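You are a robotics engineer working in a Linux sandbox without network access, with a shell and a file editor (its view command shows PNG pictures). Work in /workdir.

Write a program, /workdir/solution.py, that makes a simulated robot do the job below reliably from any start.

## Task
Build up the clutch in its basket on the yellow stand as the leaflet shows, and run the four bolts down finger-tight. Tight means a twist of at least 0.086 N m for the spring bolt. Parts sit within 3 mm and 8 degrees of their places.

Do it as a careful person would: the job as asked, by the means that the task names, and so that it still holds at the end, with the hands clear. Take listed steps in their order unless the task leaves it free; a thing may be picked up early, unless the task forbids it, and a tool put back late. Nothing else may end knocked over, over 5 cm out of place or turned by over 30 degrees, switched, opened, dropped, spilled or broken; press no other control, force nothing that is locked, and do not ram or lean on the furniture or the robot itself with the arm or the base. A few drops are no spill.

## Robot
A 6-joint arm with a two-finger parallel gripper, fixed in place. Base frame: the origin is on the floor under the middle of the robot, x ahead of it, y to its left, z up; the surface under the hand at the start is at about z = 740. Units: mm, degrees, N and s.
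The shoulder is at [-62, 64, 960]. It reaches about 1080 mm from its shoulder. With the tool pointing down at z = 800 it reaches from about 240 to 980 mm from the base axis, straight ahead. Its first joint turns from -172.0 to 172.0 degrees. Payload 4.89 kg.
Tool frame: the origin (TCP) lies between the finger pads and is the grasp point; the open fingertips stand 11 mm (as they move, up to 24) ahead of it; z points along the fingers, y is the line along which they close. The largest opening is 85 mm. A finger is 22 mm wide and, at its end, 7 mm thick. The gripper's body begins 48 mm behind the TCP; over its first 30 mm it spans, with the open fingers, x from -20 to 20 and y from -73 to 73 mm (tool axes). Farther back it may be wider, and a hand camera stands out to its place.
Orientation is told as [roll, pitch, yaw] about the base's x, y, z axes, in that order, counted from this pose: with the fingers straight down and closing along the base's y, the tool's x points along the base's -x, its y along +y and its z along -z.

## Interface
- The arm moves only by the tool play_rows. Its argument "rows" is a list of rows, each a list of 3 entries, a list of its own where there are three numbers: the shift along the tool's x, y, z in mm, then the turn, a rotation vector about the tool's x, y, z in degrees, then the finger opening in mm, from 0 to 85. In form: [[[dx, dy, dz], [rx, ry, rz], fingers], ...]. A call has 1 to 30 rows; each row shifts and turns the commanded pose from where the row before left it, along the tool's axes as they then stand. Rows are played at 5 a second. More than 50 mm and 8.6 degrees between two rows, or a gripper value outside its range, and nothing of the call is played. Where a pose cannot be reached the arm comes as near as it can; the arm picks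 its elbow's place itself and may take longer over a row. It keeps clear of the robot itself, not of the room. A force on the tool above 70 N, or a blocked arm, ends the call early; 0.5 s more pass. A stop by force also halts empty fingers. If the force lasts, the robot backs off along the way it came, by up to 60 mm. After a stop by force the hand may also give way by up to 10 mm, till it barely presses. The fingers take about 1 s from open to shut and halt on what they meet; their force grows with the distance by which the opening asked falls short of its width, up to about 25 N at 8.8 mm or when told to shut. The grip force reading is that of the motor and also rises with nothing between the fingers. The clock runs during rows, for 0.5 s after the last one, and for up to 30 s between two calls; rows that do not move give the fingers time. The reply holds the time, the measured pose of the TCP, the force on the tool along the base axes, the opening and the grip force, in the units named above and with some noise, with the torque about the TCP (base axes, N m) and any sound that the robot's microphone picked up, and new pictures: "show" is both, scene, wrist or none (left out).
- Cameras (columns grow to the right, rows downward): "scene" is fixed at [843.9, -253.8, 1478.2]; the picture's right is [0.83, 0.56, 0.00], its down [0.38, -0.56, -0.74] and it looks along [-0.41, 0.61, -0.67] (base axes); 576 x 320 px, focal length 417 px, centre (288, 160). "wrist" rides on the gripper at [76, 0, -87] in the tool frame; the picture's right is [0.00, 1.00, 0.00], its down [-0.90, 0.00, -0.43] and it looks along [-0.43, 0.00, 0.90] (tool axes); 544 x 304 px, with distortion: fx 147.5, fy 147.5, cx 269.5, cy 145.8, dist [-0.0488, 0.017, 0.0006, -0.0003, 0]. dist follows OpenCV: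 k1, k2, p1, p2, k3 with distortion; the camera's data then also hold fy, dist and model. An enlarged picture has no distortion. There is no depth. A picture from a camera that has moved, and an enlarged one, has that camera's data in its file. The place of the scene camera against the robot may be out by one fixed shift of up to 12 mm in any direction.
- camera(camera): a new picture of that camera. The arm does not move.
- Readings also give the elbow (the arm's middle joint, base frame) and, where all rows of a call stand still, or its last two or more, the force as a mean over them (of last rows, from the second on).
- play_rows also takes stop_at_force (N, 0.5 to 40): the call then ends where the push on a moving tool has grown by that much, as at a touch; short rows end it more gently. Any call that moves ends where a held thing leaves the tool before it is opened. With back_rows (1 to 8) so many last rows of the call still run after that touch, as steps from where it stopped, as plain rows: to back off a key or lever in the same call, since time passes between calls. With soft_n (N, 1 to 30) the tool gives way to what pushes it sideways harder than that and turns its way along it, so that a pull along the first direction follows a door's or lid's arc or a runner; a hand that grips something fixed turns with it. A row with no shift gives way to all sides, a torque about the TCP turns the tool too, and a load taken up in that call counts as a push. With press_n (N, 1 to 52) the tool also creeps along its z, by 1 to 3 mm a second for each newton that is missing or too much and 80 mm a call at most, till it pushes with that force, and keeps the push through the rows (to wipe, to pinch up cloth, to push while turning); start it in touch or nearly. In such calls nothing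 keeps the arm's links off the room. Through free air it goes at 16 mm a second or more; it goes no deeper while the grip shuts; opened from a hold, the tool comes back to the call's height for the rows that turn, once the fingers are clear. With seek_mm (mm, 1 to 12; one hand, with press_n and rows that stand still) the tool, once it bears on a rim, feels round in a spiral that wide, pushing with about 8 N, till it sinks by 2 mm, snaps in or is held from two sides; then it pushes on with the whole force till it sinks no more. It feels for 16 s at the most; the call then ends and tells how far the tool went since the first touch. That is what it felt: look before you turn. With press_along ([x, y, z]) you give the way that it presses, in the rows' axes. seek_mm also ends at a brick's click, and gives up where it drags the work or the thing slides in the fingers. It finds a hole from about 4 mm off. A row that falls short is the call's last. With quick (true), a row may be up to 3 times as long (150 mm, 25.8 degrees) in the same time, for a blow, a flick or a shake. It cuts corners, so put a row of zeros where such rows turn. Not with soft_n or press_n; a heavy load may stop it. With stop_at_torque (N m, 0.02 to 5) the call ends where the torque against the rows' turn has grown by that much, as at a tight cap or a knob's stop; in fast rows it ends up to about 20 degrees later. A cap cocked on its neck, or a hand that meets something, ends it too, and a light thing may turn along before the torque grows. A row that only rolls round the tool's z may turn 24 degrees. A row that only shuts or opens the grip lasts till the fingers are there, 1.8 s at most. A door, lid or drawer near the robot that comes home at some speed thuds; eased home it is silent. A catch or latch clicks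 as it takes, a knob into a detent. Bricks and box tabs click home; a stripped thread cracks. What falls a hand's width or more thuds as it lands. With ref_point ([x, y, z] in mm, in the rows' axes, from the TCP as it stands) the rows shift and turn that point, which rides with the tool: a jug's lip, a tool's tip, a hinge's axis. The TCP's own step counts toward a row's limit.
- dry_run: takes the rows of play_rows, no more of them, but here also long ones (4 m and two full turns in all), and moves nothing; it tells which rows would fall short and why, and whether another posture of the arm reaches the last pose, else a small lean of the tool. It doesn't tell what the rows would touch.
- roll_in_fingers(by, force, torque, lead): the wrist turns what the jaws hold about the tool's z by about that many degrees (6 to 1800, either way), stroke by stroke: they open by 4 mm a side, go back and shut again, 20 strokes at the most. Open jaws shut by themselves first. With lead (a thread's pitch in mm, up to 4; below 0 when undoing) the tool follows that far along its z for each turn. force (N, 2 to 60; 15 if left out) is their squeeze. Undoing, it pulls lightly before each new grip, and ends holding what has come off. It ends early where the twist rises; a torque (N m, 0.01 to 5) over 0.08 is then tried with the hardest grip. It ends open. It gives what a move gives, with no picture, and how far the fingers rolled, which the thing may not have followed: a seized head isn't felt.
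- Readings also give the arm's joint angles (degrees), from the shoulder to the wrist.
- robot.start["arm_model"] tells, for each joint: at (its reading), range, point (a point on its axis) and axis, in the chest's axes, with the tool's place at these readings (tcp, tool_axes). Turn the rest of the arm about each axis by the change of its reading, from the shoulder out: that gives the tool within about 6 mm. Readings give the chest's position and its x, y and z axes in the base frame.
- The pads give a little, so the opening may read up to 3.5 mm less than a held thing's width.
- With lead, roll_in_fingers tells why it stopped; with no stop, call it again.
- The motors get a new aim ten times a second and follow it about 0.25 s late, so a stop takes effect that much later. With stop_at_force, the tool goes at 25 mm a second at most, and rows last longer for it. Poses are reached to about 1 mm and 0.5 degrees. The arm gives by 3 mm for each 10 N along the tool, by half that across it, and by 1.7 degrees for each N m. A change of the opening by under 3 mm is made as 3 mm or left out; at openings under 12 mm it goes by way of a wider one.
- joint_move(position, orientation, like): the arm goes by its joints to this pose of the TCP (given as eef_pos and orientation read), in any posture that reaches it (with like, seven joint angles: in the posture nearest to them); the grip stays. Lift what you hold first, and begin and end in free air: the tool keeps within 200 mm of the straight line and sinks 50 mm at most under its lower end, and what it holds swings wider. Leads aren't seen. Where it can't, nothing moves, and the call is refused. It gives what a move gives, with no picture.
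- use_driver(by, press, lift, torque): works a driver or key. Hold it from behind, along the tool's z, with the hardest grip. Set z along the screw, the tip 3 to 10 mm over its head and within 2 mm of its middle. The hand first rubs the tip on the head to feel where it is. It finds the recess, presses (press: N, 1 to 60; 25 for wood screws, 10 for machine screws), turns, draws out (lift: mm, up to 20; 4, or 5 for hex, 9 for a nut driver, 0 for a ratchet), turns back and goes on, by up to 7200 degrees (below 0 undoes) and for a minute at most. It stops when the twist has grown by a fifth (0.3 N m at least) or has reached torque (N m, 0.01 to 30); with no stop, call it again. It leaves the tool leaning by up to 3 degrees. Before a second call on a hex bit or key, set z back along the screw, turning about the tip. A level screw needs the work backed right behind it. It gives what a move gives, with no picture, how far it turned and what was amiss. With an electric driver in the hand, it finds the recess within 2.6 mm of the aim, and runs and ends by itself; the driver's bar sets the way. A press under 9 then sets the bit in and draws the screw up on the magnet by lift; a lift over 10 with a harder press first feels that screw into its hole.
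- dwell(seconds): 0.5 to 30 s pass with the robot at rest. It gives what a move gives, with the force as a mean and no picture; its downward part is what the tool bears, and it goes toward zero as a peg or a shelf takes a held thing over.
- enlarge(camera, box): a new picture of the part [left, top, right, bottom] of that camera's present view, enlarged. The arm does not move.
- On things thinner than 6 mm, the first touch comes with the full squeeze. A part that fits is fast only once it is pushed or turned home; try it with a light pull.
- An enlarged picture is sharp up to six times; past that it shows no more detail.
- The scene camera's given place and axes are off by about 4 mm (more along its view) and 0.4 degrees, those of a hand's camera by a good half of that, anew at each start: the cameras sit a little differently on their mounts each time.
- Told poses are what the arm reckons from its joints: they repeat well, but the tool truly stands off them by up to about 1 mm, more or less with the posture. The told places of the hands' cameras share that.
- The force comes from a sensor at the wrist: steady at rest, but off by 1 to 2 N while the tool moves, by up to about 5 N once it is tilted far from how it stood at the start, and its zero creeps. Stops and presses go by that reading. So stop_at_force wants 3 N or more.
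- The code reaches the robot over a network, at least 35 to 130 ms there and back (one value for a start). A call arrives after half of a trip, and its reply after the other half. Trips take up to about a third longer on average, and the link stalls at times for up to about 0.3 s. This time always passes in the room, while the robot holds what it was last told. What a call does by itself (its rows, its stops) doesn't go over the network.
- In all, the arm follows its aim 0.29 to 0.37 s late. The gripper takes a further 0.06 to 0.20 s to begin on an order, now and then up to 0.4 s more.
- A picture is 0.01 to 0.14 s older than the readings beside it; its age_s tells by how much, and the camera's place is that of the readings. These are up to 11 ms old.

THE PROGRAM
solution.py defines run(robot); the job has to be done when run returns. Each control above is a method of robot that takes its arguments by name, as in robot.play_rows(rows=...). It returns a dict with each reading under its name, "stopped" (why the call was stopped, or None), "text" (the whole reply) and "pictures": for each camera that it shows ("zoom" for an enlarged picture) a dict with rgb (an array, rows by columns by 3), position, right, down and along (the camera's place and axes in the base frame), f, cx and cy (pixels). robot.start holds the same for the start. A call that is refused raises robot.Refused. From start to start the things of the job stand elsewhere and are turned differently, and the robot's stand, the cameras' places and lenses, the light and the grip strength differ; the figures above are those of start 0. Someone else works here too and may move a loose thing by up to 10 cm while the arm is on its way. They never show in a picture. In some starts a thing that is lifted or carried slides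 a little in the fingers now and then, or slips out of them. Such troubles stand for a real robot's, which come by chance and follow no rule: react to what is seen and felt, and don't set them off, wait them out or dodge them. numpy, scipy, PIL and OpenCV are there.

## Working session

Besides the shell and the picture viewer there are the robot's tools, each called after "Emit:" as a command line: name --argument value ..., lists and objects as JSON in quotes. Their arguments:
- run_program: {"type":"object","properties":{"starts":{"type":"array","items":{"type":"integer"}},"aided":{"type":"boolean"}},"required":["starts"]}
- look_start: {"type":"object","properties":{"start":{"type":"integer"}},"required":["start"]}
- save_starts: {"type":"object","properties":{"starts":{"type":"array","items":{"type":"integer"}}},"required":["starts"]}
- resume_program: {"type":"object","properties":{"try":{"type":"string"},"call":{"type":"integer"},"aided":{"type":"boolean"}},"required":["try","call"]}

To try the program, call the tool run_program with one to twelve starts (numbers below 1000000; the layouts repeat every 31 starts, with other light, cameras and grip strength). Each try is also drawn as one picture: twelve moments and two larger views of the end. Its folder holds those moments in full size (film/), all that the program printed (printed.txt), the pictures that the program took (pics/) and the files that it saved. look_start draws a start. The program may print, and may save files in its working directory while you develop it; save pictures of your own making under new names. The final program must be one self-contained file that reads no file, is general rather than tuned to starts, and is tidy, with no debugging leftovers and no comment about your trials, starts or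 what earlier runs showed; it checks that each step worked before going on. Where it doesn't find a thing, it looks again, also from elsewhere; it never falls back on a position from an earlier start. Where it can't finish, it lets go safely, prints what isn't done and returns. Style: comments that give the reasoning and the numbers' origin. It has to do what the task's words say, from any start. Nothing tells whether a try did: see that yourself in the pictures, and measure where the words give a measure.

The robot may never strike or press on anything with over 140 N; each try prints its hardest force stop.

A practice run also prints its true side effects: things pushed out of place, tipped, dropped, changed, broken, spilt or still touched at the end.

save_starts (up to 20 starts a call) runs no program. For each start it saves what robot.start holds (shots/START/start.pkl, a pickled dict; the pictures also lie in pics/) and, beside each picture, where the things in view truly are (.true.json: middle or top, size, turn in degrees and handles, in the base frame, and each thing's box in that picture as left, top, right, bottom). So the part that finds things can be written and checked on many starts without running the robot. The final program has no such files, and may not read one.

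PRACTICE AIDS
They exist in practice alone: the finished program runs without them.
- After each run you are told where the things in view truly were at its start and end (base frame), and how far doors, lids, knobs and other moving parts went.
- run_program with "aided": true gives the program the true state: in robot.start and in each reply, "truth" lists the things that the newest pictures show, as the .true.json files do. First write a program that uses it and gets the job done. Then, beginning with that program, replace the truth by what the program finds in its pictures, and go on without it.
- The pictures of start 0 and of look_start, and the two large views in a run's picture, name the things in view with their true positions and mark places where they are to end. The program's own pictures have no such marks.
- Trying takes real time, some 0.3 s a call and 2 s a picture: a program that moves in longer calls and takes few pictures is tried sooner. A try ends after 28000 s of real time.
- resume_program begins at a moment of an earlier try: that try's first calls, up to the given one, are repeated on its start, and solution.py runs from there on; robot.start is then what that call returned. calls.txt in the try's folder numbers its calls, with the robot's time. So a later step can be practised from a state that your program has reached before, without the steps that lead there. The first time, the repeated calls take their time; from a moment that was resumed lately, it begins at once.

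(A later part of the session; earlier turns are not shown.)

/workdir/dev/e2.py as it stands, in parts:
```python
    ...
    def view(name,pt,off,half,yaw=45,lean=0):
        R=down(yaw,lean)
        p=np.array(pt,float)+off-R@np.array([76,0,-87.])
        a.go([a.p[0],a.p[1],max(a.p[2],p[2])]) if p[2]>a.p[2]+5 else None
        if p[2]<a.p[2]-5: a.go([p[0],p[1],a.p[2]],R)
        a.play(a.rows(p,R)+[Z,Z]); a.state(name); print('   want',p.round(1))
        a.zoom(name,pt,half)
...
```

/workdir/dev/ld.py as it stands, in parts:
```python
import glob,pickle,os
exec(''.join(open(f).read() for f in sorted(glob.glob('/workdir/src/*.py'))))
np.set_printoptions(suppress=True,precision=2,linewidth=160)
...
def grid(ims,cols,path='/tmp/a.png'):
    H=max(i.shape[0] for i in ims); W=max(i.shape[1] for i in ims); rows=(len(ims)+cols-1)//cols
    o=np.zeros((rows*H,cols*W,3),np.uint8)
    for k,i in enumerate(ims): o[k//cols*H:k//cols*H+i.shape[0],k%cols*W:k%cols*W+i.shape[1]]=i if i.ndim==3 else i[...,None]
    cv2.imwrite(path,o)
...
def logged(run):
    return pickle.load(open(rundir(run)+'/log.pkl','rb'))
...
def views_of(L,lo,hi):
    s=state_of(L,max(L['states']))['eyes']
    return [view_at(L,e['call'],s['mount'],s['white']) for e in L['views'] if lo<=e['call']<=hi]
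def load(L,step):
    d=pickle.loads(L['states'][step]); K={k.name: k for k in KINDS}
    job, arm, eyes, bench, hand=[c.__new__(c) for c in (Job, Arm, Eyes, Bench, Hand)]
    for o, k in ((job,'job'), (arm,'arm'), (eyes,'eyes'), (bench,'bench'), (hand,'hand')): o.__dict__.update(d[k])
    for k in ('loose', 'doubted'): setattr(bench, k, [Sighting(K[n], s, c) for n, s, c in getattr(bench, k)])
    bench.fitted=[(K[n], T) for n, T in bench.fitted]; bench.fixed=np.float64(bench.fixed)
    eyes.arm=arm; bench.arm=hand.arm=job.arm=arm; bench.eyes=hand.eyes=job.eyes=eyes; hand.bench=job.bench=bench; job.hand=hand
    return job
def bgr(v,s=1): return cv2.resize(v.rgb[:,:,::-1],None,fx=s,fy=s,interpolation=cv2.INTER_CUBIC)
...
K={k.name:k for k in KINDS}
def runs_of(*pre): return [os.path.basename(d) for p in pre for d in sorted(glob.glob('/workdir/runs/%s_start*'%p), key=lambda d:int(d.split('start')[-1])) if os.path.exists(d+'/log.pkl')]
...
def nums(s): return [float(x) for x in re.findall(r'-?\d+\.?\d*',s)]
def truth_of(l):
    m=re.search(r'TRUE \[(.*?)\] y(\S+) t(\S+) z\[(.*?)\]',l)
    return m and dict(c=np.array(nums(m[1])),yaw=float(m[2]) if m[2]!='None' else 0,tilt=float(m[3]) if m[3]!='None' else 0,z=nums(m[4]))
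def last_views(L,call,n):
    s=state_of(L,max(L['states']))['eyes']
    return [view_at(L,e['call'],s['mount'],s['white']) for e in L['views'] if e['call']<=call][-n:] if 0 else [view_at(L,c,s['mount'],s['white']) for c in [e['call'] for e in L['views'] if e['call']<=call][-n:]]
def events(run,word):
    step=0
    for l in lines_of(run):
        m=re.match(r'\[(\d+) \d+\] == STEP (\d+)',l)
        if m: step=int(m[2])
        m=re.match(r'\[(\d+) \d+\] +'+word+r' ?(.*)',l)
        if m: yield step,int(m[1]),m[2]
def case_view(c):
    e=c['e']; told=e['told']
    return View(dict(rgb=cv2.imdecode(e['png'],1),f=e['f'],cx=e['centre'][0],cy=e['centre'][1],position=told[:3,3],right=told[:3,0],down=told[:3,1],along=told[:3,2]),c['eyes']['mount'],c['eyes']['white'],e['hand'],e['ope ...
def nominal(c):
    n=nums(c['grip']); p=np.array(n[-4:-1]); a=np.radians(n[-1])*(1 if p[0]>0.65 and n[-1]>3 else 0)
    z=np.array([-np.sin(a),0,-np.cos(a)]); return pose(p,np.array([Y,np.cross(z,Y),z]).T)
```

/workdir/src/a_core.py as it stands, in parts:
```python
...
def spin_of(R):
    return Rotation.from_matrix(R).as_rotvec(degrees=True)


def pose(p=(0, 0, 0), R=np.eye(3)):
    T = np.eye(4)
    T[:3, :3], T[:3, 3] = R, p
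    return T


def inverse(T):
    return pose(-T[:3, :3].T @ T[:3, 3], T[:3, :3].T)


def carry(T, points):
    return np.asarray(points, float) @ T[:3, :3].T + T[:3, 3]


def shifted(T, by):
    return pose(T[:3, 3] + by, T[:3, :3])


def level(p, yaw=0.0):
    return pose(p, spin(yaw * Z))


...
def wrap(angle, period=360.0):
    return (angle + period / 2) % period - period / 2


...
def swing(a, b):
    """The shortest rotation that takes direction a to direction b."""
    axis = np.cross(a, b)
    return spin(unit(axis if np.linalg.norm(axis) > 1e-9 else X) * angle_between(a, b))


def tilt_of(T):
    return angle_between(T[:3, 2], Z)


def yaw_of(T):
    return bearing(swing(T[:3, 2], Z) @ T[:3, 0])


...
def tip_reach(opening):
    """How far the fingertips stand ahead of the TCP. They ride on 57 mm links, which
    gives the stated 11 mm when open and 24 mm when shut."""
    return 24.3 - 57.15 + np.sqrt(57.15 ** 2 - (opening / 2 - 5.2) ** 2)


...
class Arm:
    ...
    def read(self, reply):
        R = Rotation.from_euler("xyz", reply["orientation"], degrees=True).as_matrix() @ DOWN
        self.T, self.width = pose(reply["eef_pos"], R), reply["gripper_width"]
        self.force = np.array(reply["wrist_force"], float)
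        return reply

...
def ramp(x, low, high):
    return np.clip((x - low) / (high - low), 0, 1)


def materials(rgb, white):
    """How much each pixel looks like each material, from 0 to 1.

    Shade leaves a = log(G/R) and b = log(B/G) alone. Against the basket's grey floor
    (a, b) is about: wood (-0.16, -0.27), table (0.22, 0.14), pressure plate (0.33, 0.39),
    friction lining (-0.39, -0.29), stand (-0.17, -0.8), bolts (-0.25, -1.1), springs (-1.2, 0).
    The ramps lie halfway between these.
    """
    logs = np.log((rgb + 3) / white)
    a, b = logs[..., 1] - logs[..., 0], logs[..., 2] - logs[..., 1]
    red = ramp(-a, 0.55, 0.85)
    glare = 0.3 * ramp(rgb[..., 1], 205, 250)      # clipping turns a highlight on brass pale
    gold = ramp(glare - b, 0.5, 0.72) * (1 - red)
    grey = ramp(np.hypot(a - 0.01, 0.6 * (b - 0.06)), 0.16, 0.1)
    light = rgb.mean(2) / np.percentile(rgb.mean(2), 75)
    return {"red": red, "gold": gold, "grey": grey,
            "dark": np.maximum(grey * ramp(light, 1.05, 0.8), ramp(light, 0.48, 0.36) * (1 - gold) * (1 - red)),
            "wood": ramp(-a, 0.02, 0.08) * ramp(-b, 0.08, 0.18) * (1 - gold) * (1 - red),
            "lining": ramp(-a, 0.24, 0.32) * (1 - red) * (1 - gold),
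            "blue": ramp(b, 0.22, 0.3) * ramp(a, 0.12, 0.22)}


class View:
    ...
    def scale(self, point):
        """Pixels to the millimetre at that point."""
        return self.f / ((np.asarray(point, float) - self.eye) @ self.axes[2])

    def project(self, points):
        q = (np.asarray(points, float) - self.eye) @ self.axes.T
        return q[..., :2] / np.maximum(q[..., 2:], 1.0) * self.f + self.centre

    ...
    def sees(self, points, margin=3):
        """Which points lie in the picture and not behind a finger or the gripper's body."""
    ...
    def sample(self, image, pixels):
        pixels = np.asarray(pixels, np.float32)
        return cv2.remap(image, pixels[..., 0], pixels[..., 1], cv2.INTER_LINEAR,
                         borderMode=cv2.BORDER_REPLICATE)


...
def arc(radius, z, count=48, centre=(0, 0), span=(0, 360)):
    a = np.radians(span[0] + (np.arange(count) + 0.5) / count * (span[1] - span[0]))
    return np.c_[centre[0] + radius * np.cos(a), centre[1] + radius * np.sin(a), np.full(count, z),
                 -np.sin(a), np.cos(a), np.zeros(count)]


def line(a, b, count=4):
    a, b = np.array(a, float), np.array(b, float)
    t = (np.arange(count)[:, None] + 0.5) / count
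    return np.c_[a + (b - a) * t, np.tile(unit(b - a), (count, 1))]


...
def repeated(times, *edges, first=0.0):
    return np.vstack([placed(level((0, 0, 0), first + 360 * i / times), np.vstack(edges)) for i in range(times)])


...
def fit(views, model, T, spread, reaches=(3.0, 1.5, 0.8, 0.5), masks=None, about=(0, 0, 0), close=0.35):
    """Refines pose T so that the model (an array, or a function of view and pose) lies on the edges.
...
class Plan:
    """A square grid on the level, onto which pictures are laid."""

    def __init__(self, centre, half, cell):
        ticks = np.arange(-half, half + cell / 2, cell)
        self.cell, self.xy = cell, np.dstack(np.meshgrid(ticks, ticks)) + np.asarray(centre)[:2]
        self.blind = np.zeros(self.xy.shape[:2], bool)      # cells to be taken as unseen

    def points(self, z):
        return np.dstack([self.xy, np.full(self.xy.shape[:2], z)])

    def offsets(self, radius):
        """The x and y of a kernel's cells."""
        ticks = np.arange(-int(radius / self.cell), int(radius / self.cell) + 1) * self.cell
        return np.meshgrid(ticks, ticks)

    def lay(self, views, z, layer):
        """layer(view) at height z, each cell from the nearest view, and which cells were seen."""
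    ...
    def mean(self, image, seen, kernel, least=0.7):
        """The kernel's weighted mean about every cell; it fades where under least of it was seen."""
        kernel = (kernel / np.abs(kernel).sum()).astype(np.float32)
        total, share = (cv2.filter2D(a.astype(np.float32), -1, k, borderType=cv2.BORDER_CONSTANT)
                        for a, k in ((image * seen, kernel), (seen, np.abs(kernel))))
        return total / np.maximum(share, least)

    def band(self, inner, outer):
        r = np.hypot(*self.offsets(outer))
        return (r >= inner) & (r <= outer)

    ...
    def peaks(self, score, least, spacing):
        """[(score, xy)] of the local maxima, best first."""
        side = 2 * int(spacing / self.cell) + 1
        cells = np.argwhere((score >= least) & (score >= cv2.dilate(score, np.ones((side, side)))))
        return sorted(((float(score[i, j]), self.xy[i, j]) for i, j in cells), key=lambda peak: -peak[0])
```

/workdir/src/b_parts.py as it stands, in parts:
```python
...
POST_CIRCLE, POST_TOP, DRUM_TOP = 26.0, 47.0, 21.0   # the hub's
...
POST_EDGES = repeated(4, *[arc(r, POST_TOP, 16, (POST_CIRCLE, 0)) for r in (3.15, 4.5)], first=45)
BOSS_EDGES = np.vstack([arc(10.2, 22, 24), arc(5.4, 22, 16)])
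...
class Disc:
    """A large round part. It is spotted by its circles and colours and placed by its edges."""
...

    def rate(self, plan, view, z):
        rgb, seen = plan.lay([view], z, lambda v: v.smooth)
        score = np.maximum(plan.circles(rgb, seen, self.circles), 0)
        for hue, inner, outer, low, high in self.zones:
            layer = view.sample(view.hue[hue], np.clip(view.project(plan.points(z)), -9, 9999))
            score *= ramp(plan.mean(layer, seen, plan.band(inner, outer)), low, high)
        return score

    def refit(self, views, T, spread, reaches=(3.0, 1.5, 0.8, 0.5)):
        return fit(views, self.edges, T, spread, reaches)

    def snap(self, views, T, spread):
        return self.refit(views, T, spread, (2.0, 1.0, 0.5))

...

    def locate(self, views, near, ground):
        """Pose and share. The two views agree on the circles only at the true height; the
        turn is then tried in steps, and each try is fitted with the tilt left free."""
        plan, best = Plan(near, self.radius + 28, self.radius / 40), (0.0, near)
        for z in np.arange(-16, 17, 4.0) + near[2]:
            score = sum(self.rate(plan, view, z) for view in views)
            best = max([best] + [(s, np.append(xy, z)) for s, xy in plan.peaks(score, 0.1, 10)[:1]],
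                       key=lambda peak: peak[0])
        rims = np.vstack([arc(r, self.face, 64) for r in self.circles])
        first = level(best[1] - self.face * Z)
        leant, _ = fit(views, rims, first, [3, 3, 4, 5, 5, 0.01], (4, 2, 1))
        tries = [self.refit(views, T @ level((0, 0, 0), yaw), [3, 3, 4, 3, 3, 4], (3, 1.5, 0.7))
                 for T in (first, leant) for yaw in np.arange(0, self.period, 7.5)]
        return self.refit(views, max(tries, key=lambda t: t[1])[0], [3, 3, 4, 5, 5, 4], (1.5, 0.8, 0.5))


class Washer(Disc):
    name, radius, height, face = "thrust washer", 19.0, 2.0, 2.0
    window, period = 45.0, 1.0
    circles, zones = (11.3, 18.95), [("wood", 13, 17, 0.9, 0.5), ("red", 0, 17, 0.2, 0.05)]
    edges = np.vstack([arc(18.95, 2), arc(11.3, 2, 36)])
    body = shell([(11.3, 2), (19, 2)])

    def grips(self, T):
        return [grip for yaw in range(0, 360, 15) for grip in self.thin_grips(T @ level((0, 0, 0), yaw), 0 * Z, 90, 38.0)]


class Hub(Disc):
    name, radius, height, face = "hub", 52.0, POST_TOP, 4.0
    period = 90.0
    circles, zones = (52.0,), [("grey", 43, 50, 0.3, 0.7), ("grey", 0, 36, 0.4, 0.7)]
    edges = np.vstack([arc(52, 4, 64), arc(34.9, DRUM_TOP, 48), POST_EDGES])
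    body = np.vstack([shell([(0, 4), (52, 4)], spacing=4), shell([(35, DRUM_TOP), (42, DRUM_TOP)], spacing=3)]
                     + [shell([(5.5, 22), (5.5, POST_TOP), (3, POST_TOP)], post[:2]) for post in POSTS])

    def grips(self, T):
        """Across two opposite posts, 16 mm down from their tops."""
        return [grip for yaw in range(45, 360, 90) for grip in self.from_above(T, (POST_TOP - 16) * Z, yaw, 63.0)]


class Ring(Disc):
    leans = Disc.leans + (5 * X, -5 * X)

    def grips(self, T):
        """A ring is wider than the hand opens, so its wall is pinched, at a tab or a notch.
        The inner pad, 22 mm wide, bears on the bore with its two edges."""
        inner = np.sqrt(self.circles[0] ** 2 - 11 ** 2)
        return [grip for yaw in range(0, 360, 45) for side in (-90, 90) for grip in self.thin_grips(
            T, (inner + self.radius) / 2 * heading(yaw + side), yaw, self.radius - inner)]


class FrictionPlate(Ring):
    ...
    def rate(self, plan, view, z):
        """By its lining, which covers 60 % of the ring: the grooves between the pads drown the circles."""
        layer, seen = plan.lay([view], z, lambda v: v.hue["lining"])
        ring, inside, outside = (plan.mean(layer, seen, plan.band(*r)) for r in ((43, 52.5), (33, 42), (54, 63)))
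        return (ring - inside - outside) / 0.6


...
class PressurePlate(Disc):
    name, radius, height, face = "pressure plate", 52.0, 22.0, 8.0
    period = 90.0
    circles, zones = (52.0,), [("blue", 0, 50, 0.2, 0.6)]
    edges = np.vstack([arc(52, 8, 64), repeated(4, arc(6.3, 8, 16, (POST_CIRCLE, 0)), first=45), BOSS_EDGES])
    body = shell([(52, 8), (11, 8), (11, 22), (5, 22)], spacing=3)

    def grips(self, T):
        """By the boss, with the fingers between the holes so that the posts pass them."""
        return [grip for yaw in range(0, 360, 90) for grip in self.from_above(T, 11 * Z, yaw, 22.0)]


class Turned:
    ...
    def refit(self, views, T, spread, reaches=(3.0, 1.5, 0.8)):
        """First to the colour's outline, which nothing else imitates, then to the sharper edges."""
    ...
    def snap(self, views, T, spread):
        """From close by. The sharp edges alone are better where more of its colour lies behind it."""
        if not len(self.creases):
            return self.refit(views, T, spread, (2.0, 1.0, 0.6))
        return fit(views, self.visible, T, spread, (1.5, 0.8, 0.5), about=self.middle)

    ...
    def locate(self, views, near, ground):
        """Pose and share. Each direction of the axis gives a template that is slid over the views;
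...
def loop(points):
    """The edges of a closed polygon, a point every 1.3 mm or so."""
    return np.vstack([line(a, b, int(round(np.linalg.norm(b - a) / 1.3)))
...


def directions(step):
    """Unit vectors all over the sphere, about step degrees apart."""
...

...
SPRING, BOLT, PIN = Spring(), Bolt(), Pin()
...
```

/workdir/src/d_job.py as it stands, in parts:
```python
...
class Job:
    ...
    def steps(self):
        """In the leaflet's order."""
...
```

```bash
cd /workdir; cat > /tmp/ed.py <<'E'
import re,sys
def sub(path, old, new, count=1):
    s=open(path).read(); assert s.count(old)>=1, (path, old[:60]); assert count!=1 or s.count(old)==1, ('many', old[:60])
    open(path,'w').write(s.replace(old,new))
def between(path, a, b, new):
    s=open(path).read(); assert s.count(a)==1, ('start', a, s.count(a)); i=s.index(a); j=s.index(b,i+len(a)) if b else len(s)
    open(path,'w').write(s[:i]+new+s[j:])
A,B,C,D=['/workdir/src/'+f for f in ('a_core.py','b_parts.py','c_bench.py','d_job.py')]
E
cp /tmp/ed.py dev/ed.py; cat > /tmp/e1.py <<'E'
exec(open('/workdir/dev/ed.py').read())
between(A,'''    """A square grid on the level, onto which''','''    def offsets''','''    """A square grid, onto which pictures are laid. It is level unless given another axis."""

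    def __init__(self, centre, half, cell, axis=Z):
        ticks = np.arange(-half, half + cell / 2, cell)
        self.cell, self.xy = cell, np.dstack(np.meshgrid(ticks, ticks)) + centre[:2]
        self.tipped = pose(centre, swing(Z, axis)) @ pose(-centre)
        self.blind = np.zeros(self.xy.shape[:2], bool)      # cells to be taken as unseen

    def points(self, z):
        return carry(self.tipped, np.dstack([self.xy, np.full(self.xy.shape[:2], z)]))

''')
sub(A,'''    gold = ramp(glare - b, 0.5, 0.72) * (1 - red)''','''    sheen = 0.7 * np.clip(a + 0.1, 0, 0.2)         # brass that mirrors the table turns olive
    gold = ramp(glare + sheen - b, 0.5, 0.72) * (1 - red)''')
between(B,'''    def rate(self, plan, view, z):
        rgb, seen = plan.lay([view], z, lambda v: v.smooth)''','''    def refit(self, views, T, spread, reaches=(3.0, 1.5, 0.8, 0.5)):''','''    def rate(self, plan, view, z, zones=None):
        """zones: (colour, inner and outer radius, its share that counts nothing, and fully)."""
        rgb, seen = plan.lay([view], z, lambda v: v.smooth)
        score = np.maximum(plan.circles(rgb, seen, self.circles), 0)
        for hue, inner, outer, low, high in self.zones[:zones]:
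            layer = view.sample(view.hue[hue], np.clip(view.project(plan.points(z)), -9, 9999))
            score *= ramp(plan.mean(layer, seen, plan.band(inner, outer)), low, high)
        return score

''')
between(B,'''    def locate(self, views, near, ground):
        """Pose and share. The two views''','''class Washer''','''    def locate(self, views, near, ground, within=28.0):
        """Pose and share. It is sought lying level first and, failing that, tilted by up to 56 degrees."""
        found = self.search(views, near, within, [Z], self.radius / 40, np.arange(-16, 17, 4.0))
        if found[1] < 0.74:
            axes = [axis for axis in directions(8) if axis[2] > 0.55]
            found = best([found, self.search(views, near, within, axes, self.radius / 22, np.arange(-24, 25, 6.0))])
        return found

    def search(self, views, near, within, axes, cell, heights):
        """The views agree on its circles only in their true plane. The likeliest planes are
        fitted to the edges that run all round; then the turn is tried in small steps."""
        guesses = []
        for axis in axes:
            plan = Plan(near, self.radius + within, cell, axis)
            for z in heights + near[2]:
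                score = sum(self.rate(plan, view, z, zones=1) for view in views)
                guesses += [(plan.tipped @ pose([*xy, z - self.face]), s) for s, xy in plan.peaks(score, 0.1, 10)[:1]]
        fits = [fit(views, self.rims, T, [3, 3, 4, 5, 5, 0.01], (4, 2, 1)) for T in distinct(guesses, 14)]
        tries = [self.refit(views, T @ level((0, 0, 0), yaw), [1, 1, 1, 1, 1, 4], (2, 1))
                 for T in distinct(fits, 3) for yaw in np.arange(0, self.period, 3.0)]
        return best([(pose(near), 0.0)] + [self.refit(views, T, [3, 3, 4, 5, 5, 4], (1.5, 0.8, 0.5))
                                           for T in distinct(tries, 4)])


def best(fits):
    return max(fits, key=lambda fit: fit[1])


def distinct(fits, count):
    """The best poses of [(pose, merit)], leaving out those within 2 mm and 2 degrees of a better one."""
    chosen = []
    for T, _ in sorted(fits, key=lambda fit: -fit[1]):
        if len(chosen) < count and all(np.linalg.norm((T - other)[:3, 3]) > 2
                                       or np.linalg.norm(spin_of(T[:3, :3] @ other[:3, :3].T)) > 2 for other in chosen):
            chosen.append(T)
    return chosen


''')
sub(B,'''    edges = np.vstack([arc(18.95, 2), arc(11.3, 2, 36)])''','''    rims = edges = np.vstack([arc(18.95, 2), arc(11.3, 2, 36)])''')
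sub(B,'''    period = 90.0
    circles, zones = (52.0,), [("grey", 43, 50, 0.3, 0.7), ("grey", 0, 36, 0.4, 0.7)]
    edges = np.vstack([arc(52, 4, 64), arc(34.9, DRUM_TOP, 48), POST_EDGES])''','''    period, rolls = 90.0, (0, -2, 2, -4, 4)      # a fit can catch on the wrong ones of the posts' circles
    circles, zones = (52.0,), [("grey", 43, 50, 0.3, 0.7), ("grey", 0, 36, 0.4, 0.7)]
    rims = np.vstack([arc(52, 4, 64), arc(34.9, DRUM_TOP, 48)])
    edges = np.vstack([rims, POST_EDGES])''')
sub(B,'''    leans = Disc.leans + (5 * X, -5 * X)
''','''    leans, rolls = Disc.leans + (5 * X, -5 * X), (0, -2.5, 2.5)

    @property
    def rims(self):
        return np.vstack([arc(r, self.face, 64) for r in self.circles])
''')
sub(B,'''    def rate(self, plan, view, z):
        """By its lining''','''    def rate(self, plan, view, z, zones=None):
        """By its lining''')
sub(B,'''    edges = np.vstack([arc(52, 8, 64), repeated(4, arc(6.3, 8, 16, (POST_CIRCLE, 0)), first=45), BOSS_EDGES])''','''    rims = np.vstack([arc(52, 8, 64), BOSS_EDGES])
    edges = np.vstack([rims, repeated(4, arc(6.3, 8, 16, (POST_CIRCLE, 0)), first=45)])''')
E
python3 /tmp/e1.py; cat > dev/ev_disc.py <<'E'
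exec(open('/workdir/dev/ld.py').read())
import time,sys
for run in runs_of(*sys.argv[1].split(','))[int(sys.argv[2])::2]:
    L=logged(run); o=[]
    for st,c,t in events(run,'locate'):
        k=K[[k for k in K if t.startswith(k)][0]]
        if not isinstance(k,Disc): continue
        near=np.array(nums(t)[:2]+[757.]); tr=truth_of(t); t0=time.time()
        T,s=k.locate(last_views(L,c,3),near,None); m=carry(T,k.height/2*Z)
        e=np.linalg.norm(m-tr['c']); ey=wrap(yaw_of(T)-tr['yaw'],k.period); et=tilt_of(T)-tr['tilt']
        bad=e>2.2 or abs(ey)>1.2 or abs(et)>1.5
        o.append('%s%.0f'%(k.name[0],100*s)+(' <e%.1f y%.1f t%.1f/%.0f c%d>'%(e,ey,tilt_of(T),tr['tilt'],c) if bad else '')+('[%.0fs]'%(time.time()-t0) if time.time()-t0>6 else ''))
    print(run,' '.join(o),flush=True)
E
export OMP_NUM_THREADS=1; time (python3 dev/ev_disc.py 015,017 0 > /tmp/o0 2>&1 & python3 dev/ev_disc.py 015,017 1 > /tmp/o1 2>&1; wait); cat /tmp/o0 /tmp/o1
```

```text
015_start0 t84 h78 f85 s97 f84 s99 f85 p90
015_start2 t81 h79 f89 s99 f86 s96 f89 p92
017_start4 t86 h87 f94 s99 f90 s97 f94 p96 p94
017_start6 t86 h73[40s] f82 s96 f83 s96 f82 p93
017_start8 t83 h85 f92 s88 f90 f92 s94 f91 p90
017_start10 t83 h72[39s] h74[39s] h9 <e172.8 y3.9 t23.1/8 c100>[41s] h13 <e177.6 y-30.9 t2.8/8 c120>[45s] h12 <e298.9 y-5.9 t38.0/8 c141>[43s]
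017_start12 t83 h78 f85 s91 f88 s98 f86 p91
017_start14 t91 h83[43s] f91 s96 f92 s97 f92 p95
015_start1 t81 h82 f90 s94 f91 f89 s97 s97 f90 p93 p93
015_start3 t83 h78 f85 s98 f85 f84 f86
017_start5 t87 h84 f91 s97 f91 s98 f90 p94
017_start7 t87 h76 f85 f88 f87 f86 f85
017_start9 t85 h83 f93 s96 f93 s93 f93 p95
017_start11 t83 h79 f82 s99 f84 s93 f87 p89
017_start13 t84 h80 f88 s94 s98
017_start15 t80 h75 f83 s96 f80 f79 s93 f84 p89
real	6m5.706s
user	7m24.603s
sys	0m0.629s
```

```bash
cd /workdir; export OMP_NUM_THREADS=1; cat > /tmp/t.py <<'E'
exec(open('dev/ld.py').read())
cs=[c for c in pickle.load(open('dev/inhand.pkl','rb')) if c['kind'] in ('bolt','spring','lifter pin')]
def fe(w,th,pad,x=9.2):
    g,t=w/2,tip_reach(w)
    return np.vstack([np.vstack([line([x,s*(g+0.5),t],[x,s*(g+6),t],6)]+[line([x,s*(g+d),t-9],[x,s*(g+d),t-0.5],10) for d in (th,pad)]) for s in (1,-1)])
vs=[case_view(c) for c in cs]
def ev(th,pad,pr=False):
    out={}; tot=0
    for c,v in zip(cs,vs):
        if v.hand is not None: v.h=v.hand; v.hand=None
        T,s=best([fit([v],fe(c['width'],th,pad),v.h@pose([0,dy,0]),[1.5,1.5,0.01,.01,.01,.01],(1.2,.8,.5),close=0.15) for dy in (-1,0,1)])
        out.setdefault(c['run'],[]).append((inverse(v.h)@T)[:2,3]); tot+=s
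    return tot/len(cs),out
for th,pad in ((6.3,1.3),(6.45,1.3),(6.6,1.3),(6.75,1.3),(6.6,1.0),(6.6,1.6),(6.6,1.9)): print(th,pad,round(ev(th,pad)[0],3))
o=ev(6.6,1.5)[1]
for r in o: a=np.array(o[r]); print(r,np.median(a,0),a.std(0))
pickle.dump({r:float(np.median(np.array(o[r])[:,1])) for r in o},open('dev/aside.pkl','wb'))
E
python3 /tmp/t.py
```

```text
6.3 1.3 0.749
6.45 1.3 0.858
6.6 1.3 0.82
6.75 1.3 0.634
6.6 1.0 0.568
6.6 1.6 0.655
6.6 1.9 0.524
015_start0 [-0.63  0.93] [0.34 0.07]
015_start1 [-1.69 -0.07] [0.65 0.14]
015_start2 [-1.04 -0.78] [0.49 0.12]
017_start4 [0.25 1.15] [0.12 0.02]
017_start5 [ 0.39 -0.96] [0.1  0.19]
017_start6 [-0.79  1.35] [0.1  0.09]
017_start8 [ 0.25 -0.55] [0.07 0.09]
017_start9 [-0.33  0.8 ] [0.09 0.13]
017_start11 [0.09 1.21] [0.1  0.11]
017_start12 [-0.04 -0.76] [0.06 0.2 ]
017_start14 [0.12 1.55] [0.09 0.08]
017_start15 [-0.24  0.97] [0.09 0.36]
```

```bash
cd /workdir; export OMP_NUM_THREADS=1; cat > /tmp/t.py <<'E'
exec(open('dev/ld.py').read())
aside=pickle.load(open('dev/aside.pkl','rb'))
cs=[c for c in pickle.load(open('dev/inhand.pkl','rb')) if c['kind']=='bolt' and c['run'][:3]=='017']
data=[]
for c in cs:
    v=case_view(c); v.hand=v.hand@pose(aside[c['run']]*Y)
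    T,s=best([BOLT.snap([v],v.hand@shifted(nominal(c),dx*X)@level((0,0,0),r),[1.5,1.5,.7,1.5,1.5,8]) for dx in (0,-1.2,1.2,-2.4,2.4) for r in (0,30)])
    data.append(([v],T))
print(len(data))
n=0
for run in ('017_start4','017_start9','017_start14','017_start6'):
    L=logged(run); job=load(L,15)
    for st,c,t in list(events(run,'locate bolt'))[:5]:
        vs=last_views(L,c,3); T,s=BOLT.locate(vs,np.array(nums(t)[:2]+[757.]),job.bench.ground)
        if s>0.6: data.append((vs,T))
def make(p):
    class B(Bolt):
        pieces=[(14,[(p['rt'],0),(p['rs'],p['zt']),(p['rs'],p['f0'])]),(32,[(p['rf'],p['f0']),(p['rf'],p['f1'])]),(6,[(p['rh'],p['f1']),(p['rh'],p['h']-p['c']),(p['rh']-p['c']/.866,p['h'])])]
        creases=loop(arc(p['rh']-p['c']/.866,p['h'],6)[:,:3])
    return B()
def ev(p):
    b=make(p); s=[fit(vs,b.visible,T,[1.5,1.5,.7,1.5,1.5,8],(0.8,0.5),about=b.middle,close=0.25)[1] for vs,T in data]
    return np.mean(s[:len(cs)]),np.mean(s[len(cs):])
p=dict(rt=1.4,rs=2.9,zt=2.3,f0=14.4,f1=16,rf=9.4,rh=6.93,h=25.6,c=0.01)
cur=ev(p); print(cur)
for rnd in range(2):
  for k in ('c','h','f0','f1','rf','rh','rs','zt','rt'):
    for d in ((0.4,-0.4) if rnd==0 else (0.15,-0.15)):
        while True:
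            q=dict(p); q[k]+=d
            if q[k]<0: break
            r=ev(q)
            if sum(r)>sum(cur)+0.001: p,cur=q,r
            else: break
  print({k:round(v,2) for k,v in p.items()},cur,flush=True)
E
time python3 /tmp/t.py
```

```text
42
(np.float64(0.7316453878280387), np.float64(0.7982637517672779))
{'rt': 1.8, 'rs': 2.9, 'zt': 1.5, 'f0': 14.0, 'f1': 16.4, 'rf': 9.0, 'rh': 6.93, 'h': 25.6, 'c': 0.01} (np.float64(0.8046107166385422), np.float64(0.7958259607053852))
{'rt': 1.65, 'rs': 2.9, 'zt': 1.65, 'f0': 13.85, 'f1': 16.4, 'rf': 9.15, 'rh': 6.93, 'h': 25.6, 'c': 0.01} (np.float64(0.8198661172484859), np.float64(0.7971218376920727))
real	0m52.542s
user	0m52.034s
sys	0m0.476s
```

```bash
cd /workdir; export OMP_NUM_THREADS=1; cat > /tmp/t.py <<'E'
exec(open('dev/ld.py').read())
ims=[]
def cover(view,points):
    m=np.zeros(view.rgb.shape[:2],np.uint8); cv2.fillConvexPoly(m,cv2.convexHull(np.int32(view.project(points))),1); return m>0
for run in ('017_start4','017_start6','017_start11','017_start12','017_start14','017_start7'):
    L=logged(run); job=load(L,max(L['states'])); b=job.bench
    cand=views_of(L,0,9999)[::-1]
    def good(v):
        c=carry(b.stand,repeated(4,line([70,-70,12],[70,70,12],6))[:,:3]); return v.sees(c).mean()>0.6 and v.scale(b.stand[:3,3])>0.9
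    v=next(filter(good,cand))
    logs=np.log(v.smooth+3); tint=np.diff(logs,axis=2)
    inside=cover(v,carry(b.stand,arc(108,12,4)[:,:3]))
    y=np.median(tint[inside&(v.hue['gold']>0.9)],axis=0); d=np.linalg.norm(tint-y,axis=2)
    g=v.hue['gold']*np.where(inside,ramp(y[1]-tint[...,1],0.08,0.2),1)
    ims+=[bgr(v),np.uint8(255*g)]
grid(ims,4)
E
python3 /tmp/t.py
```

```text
(no output)
```

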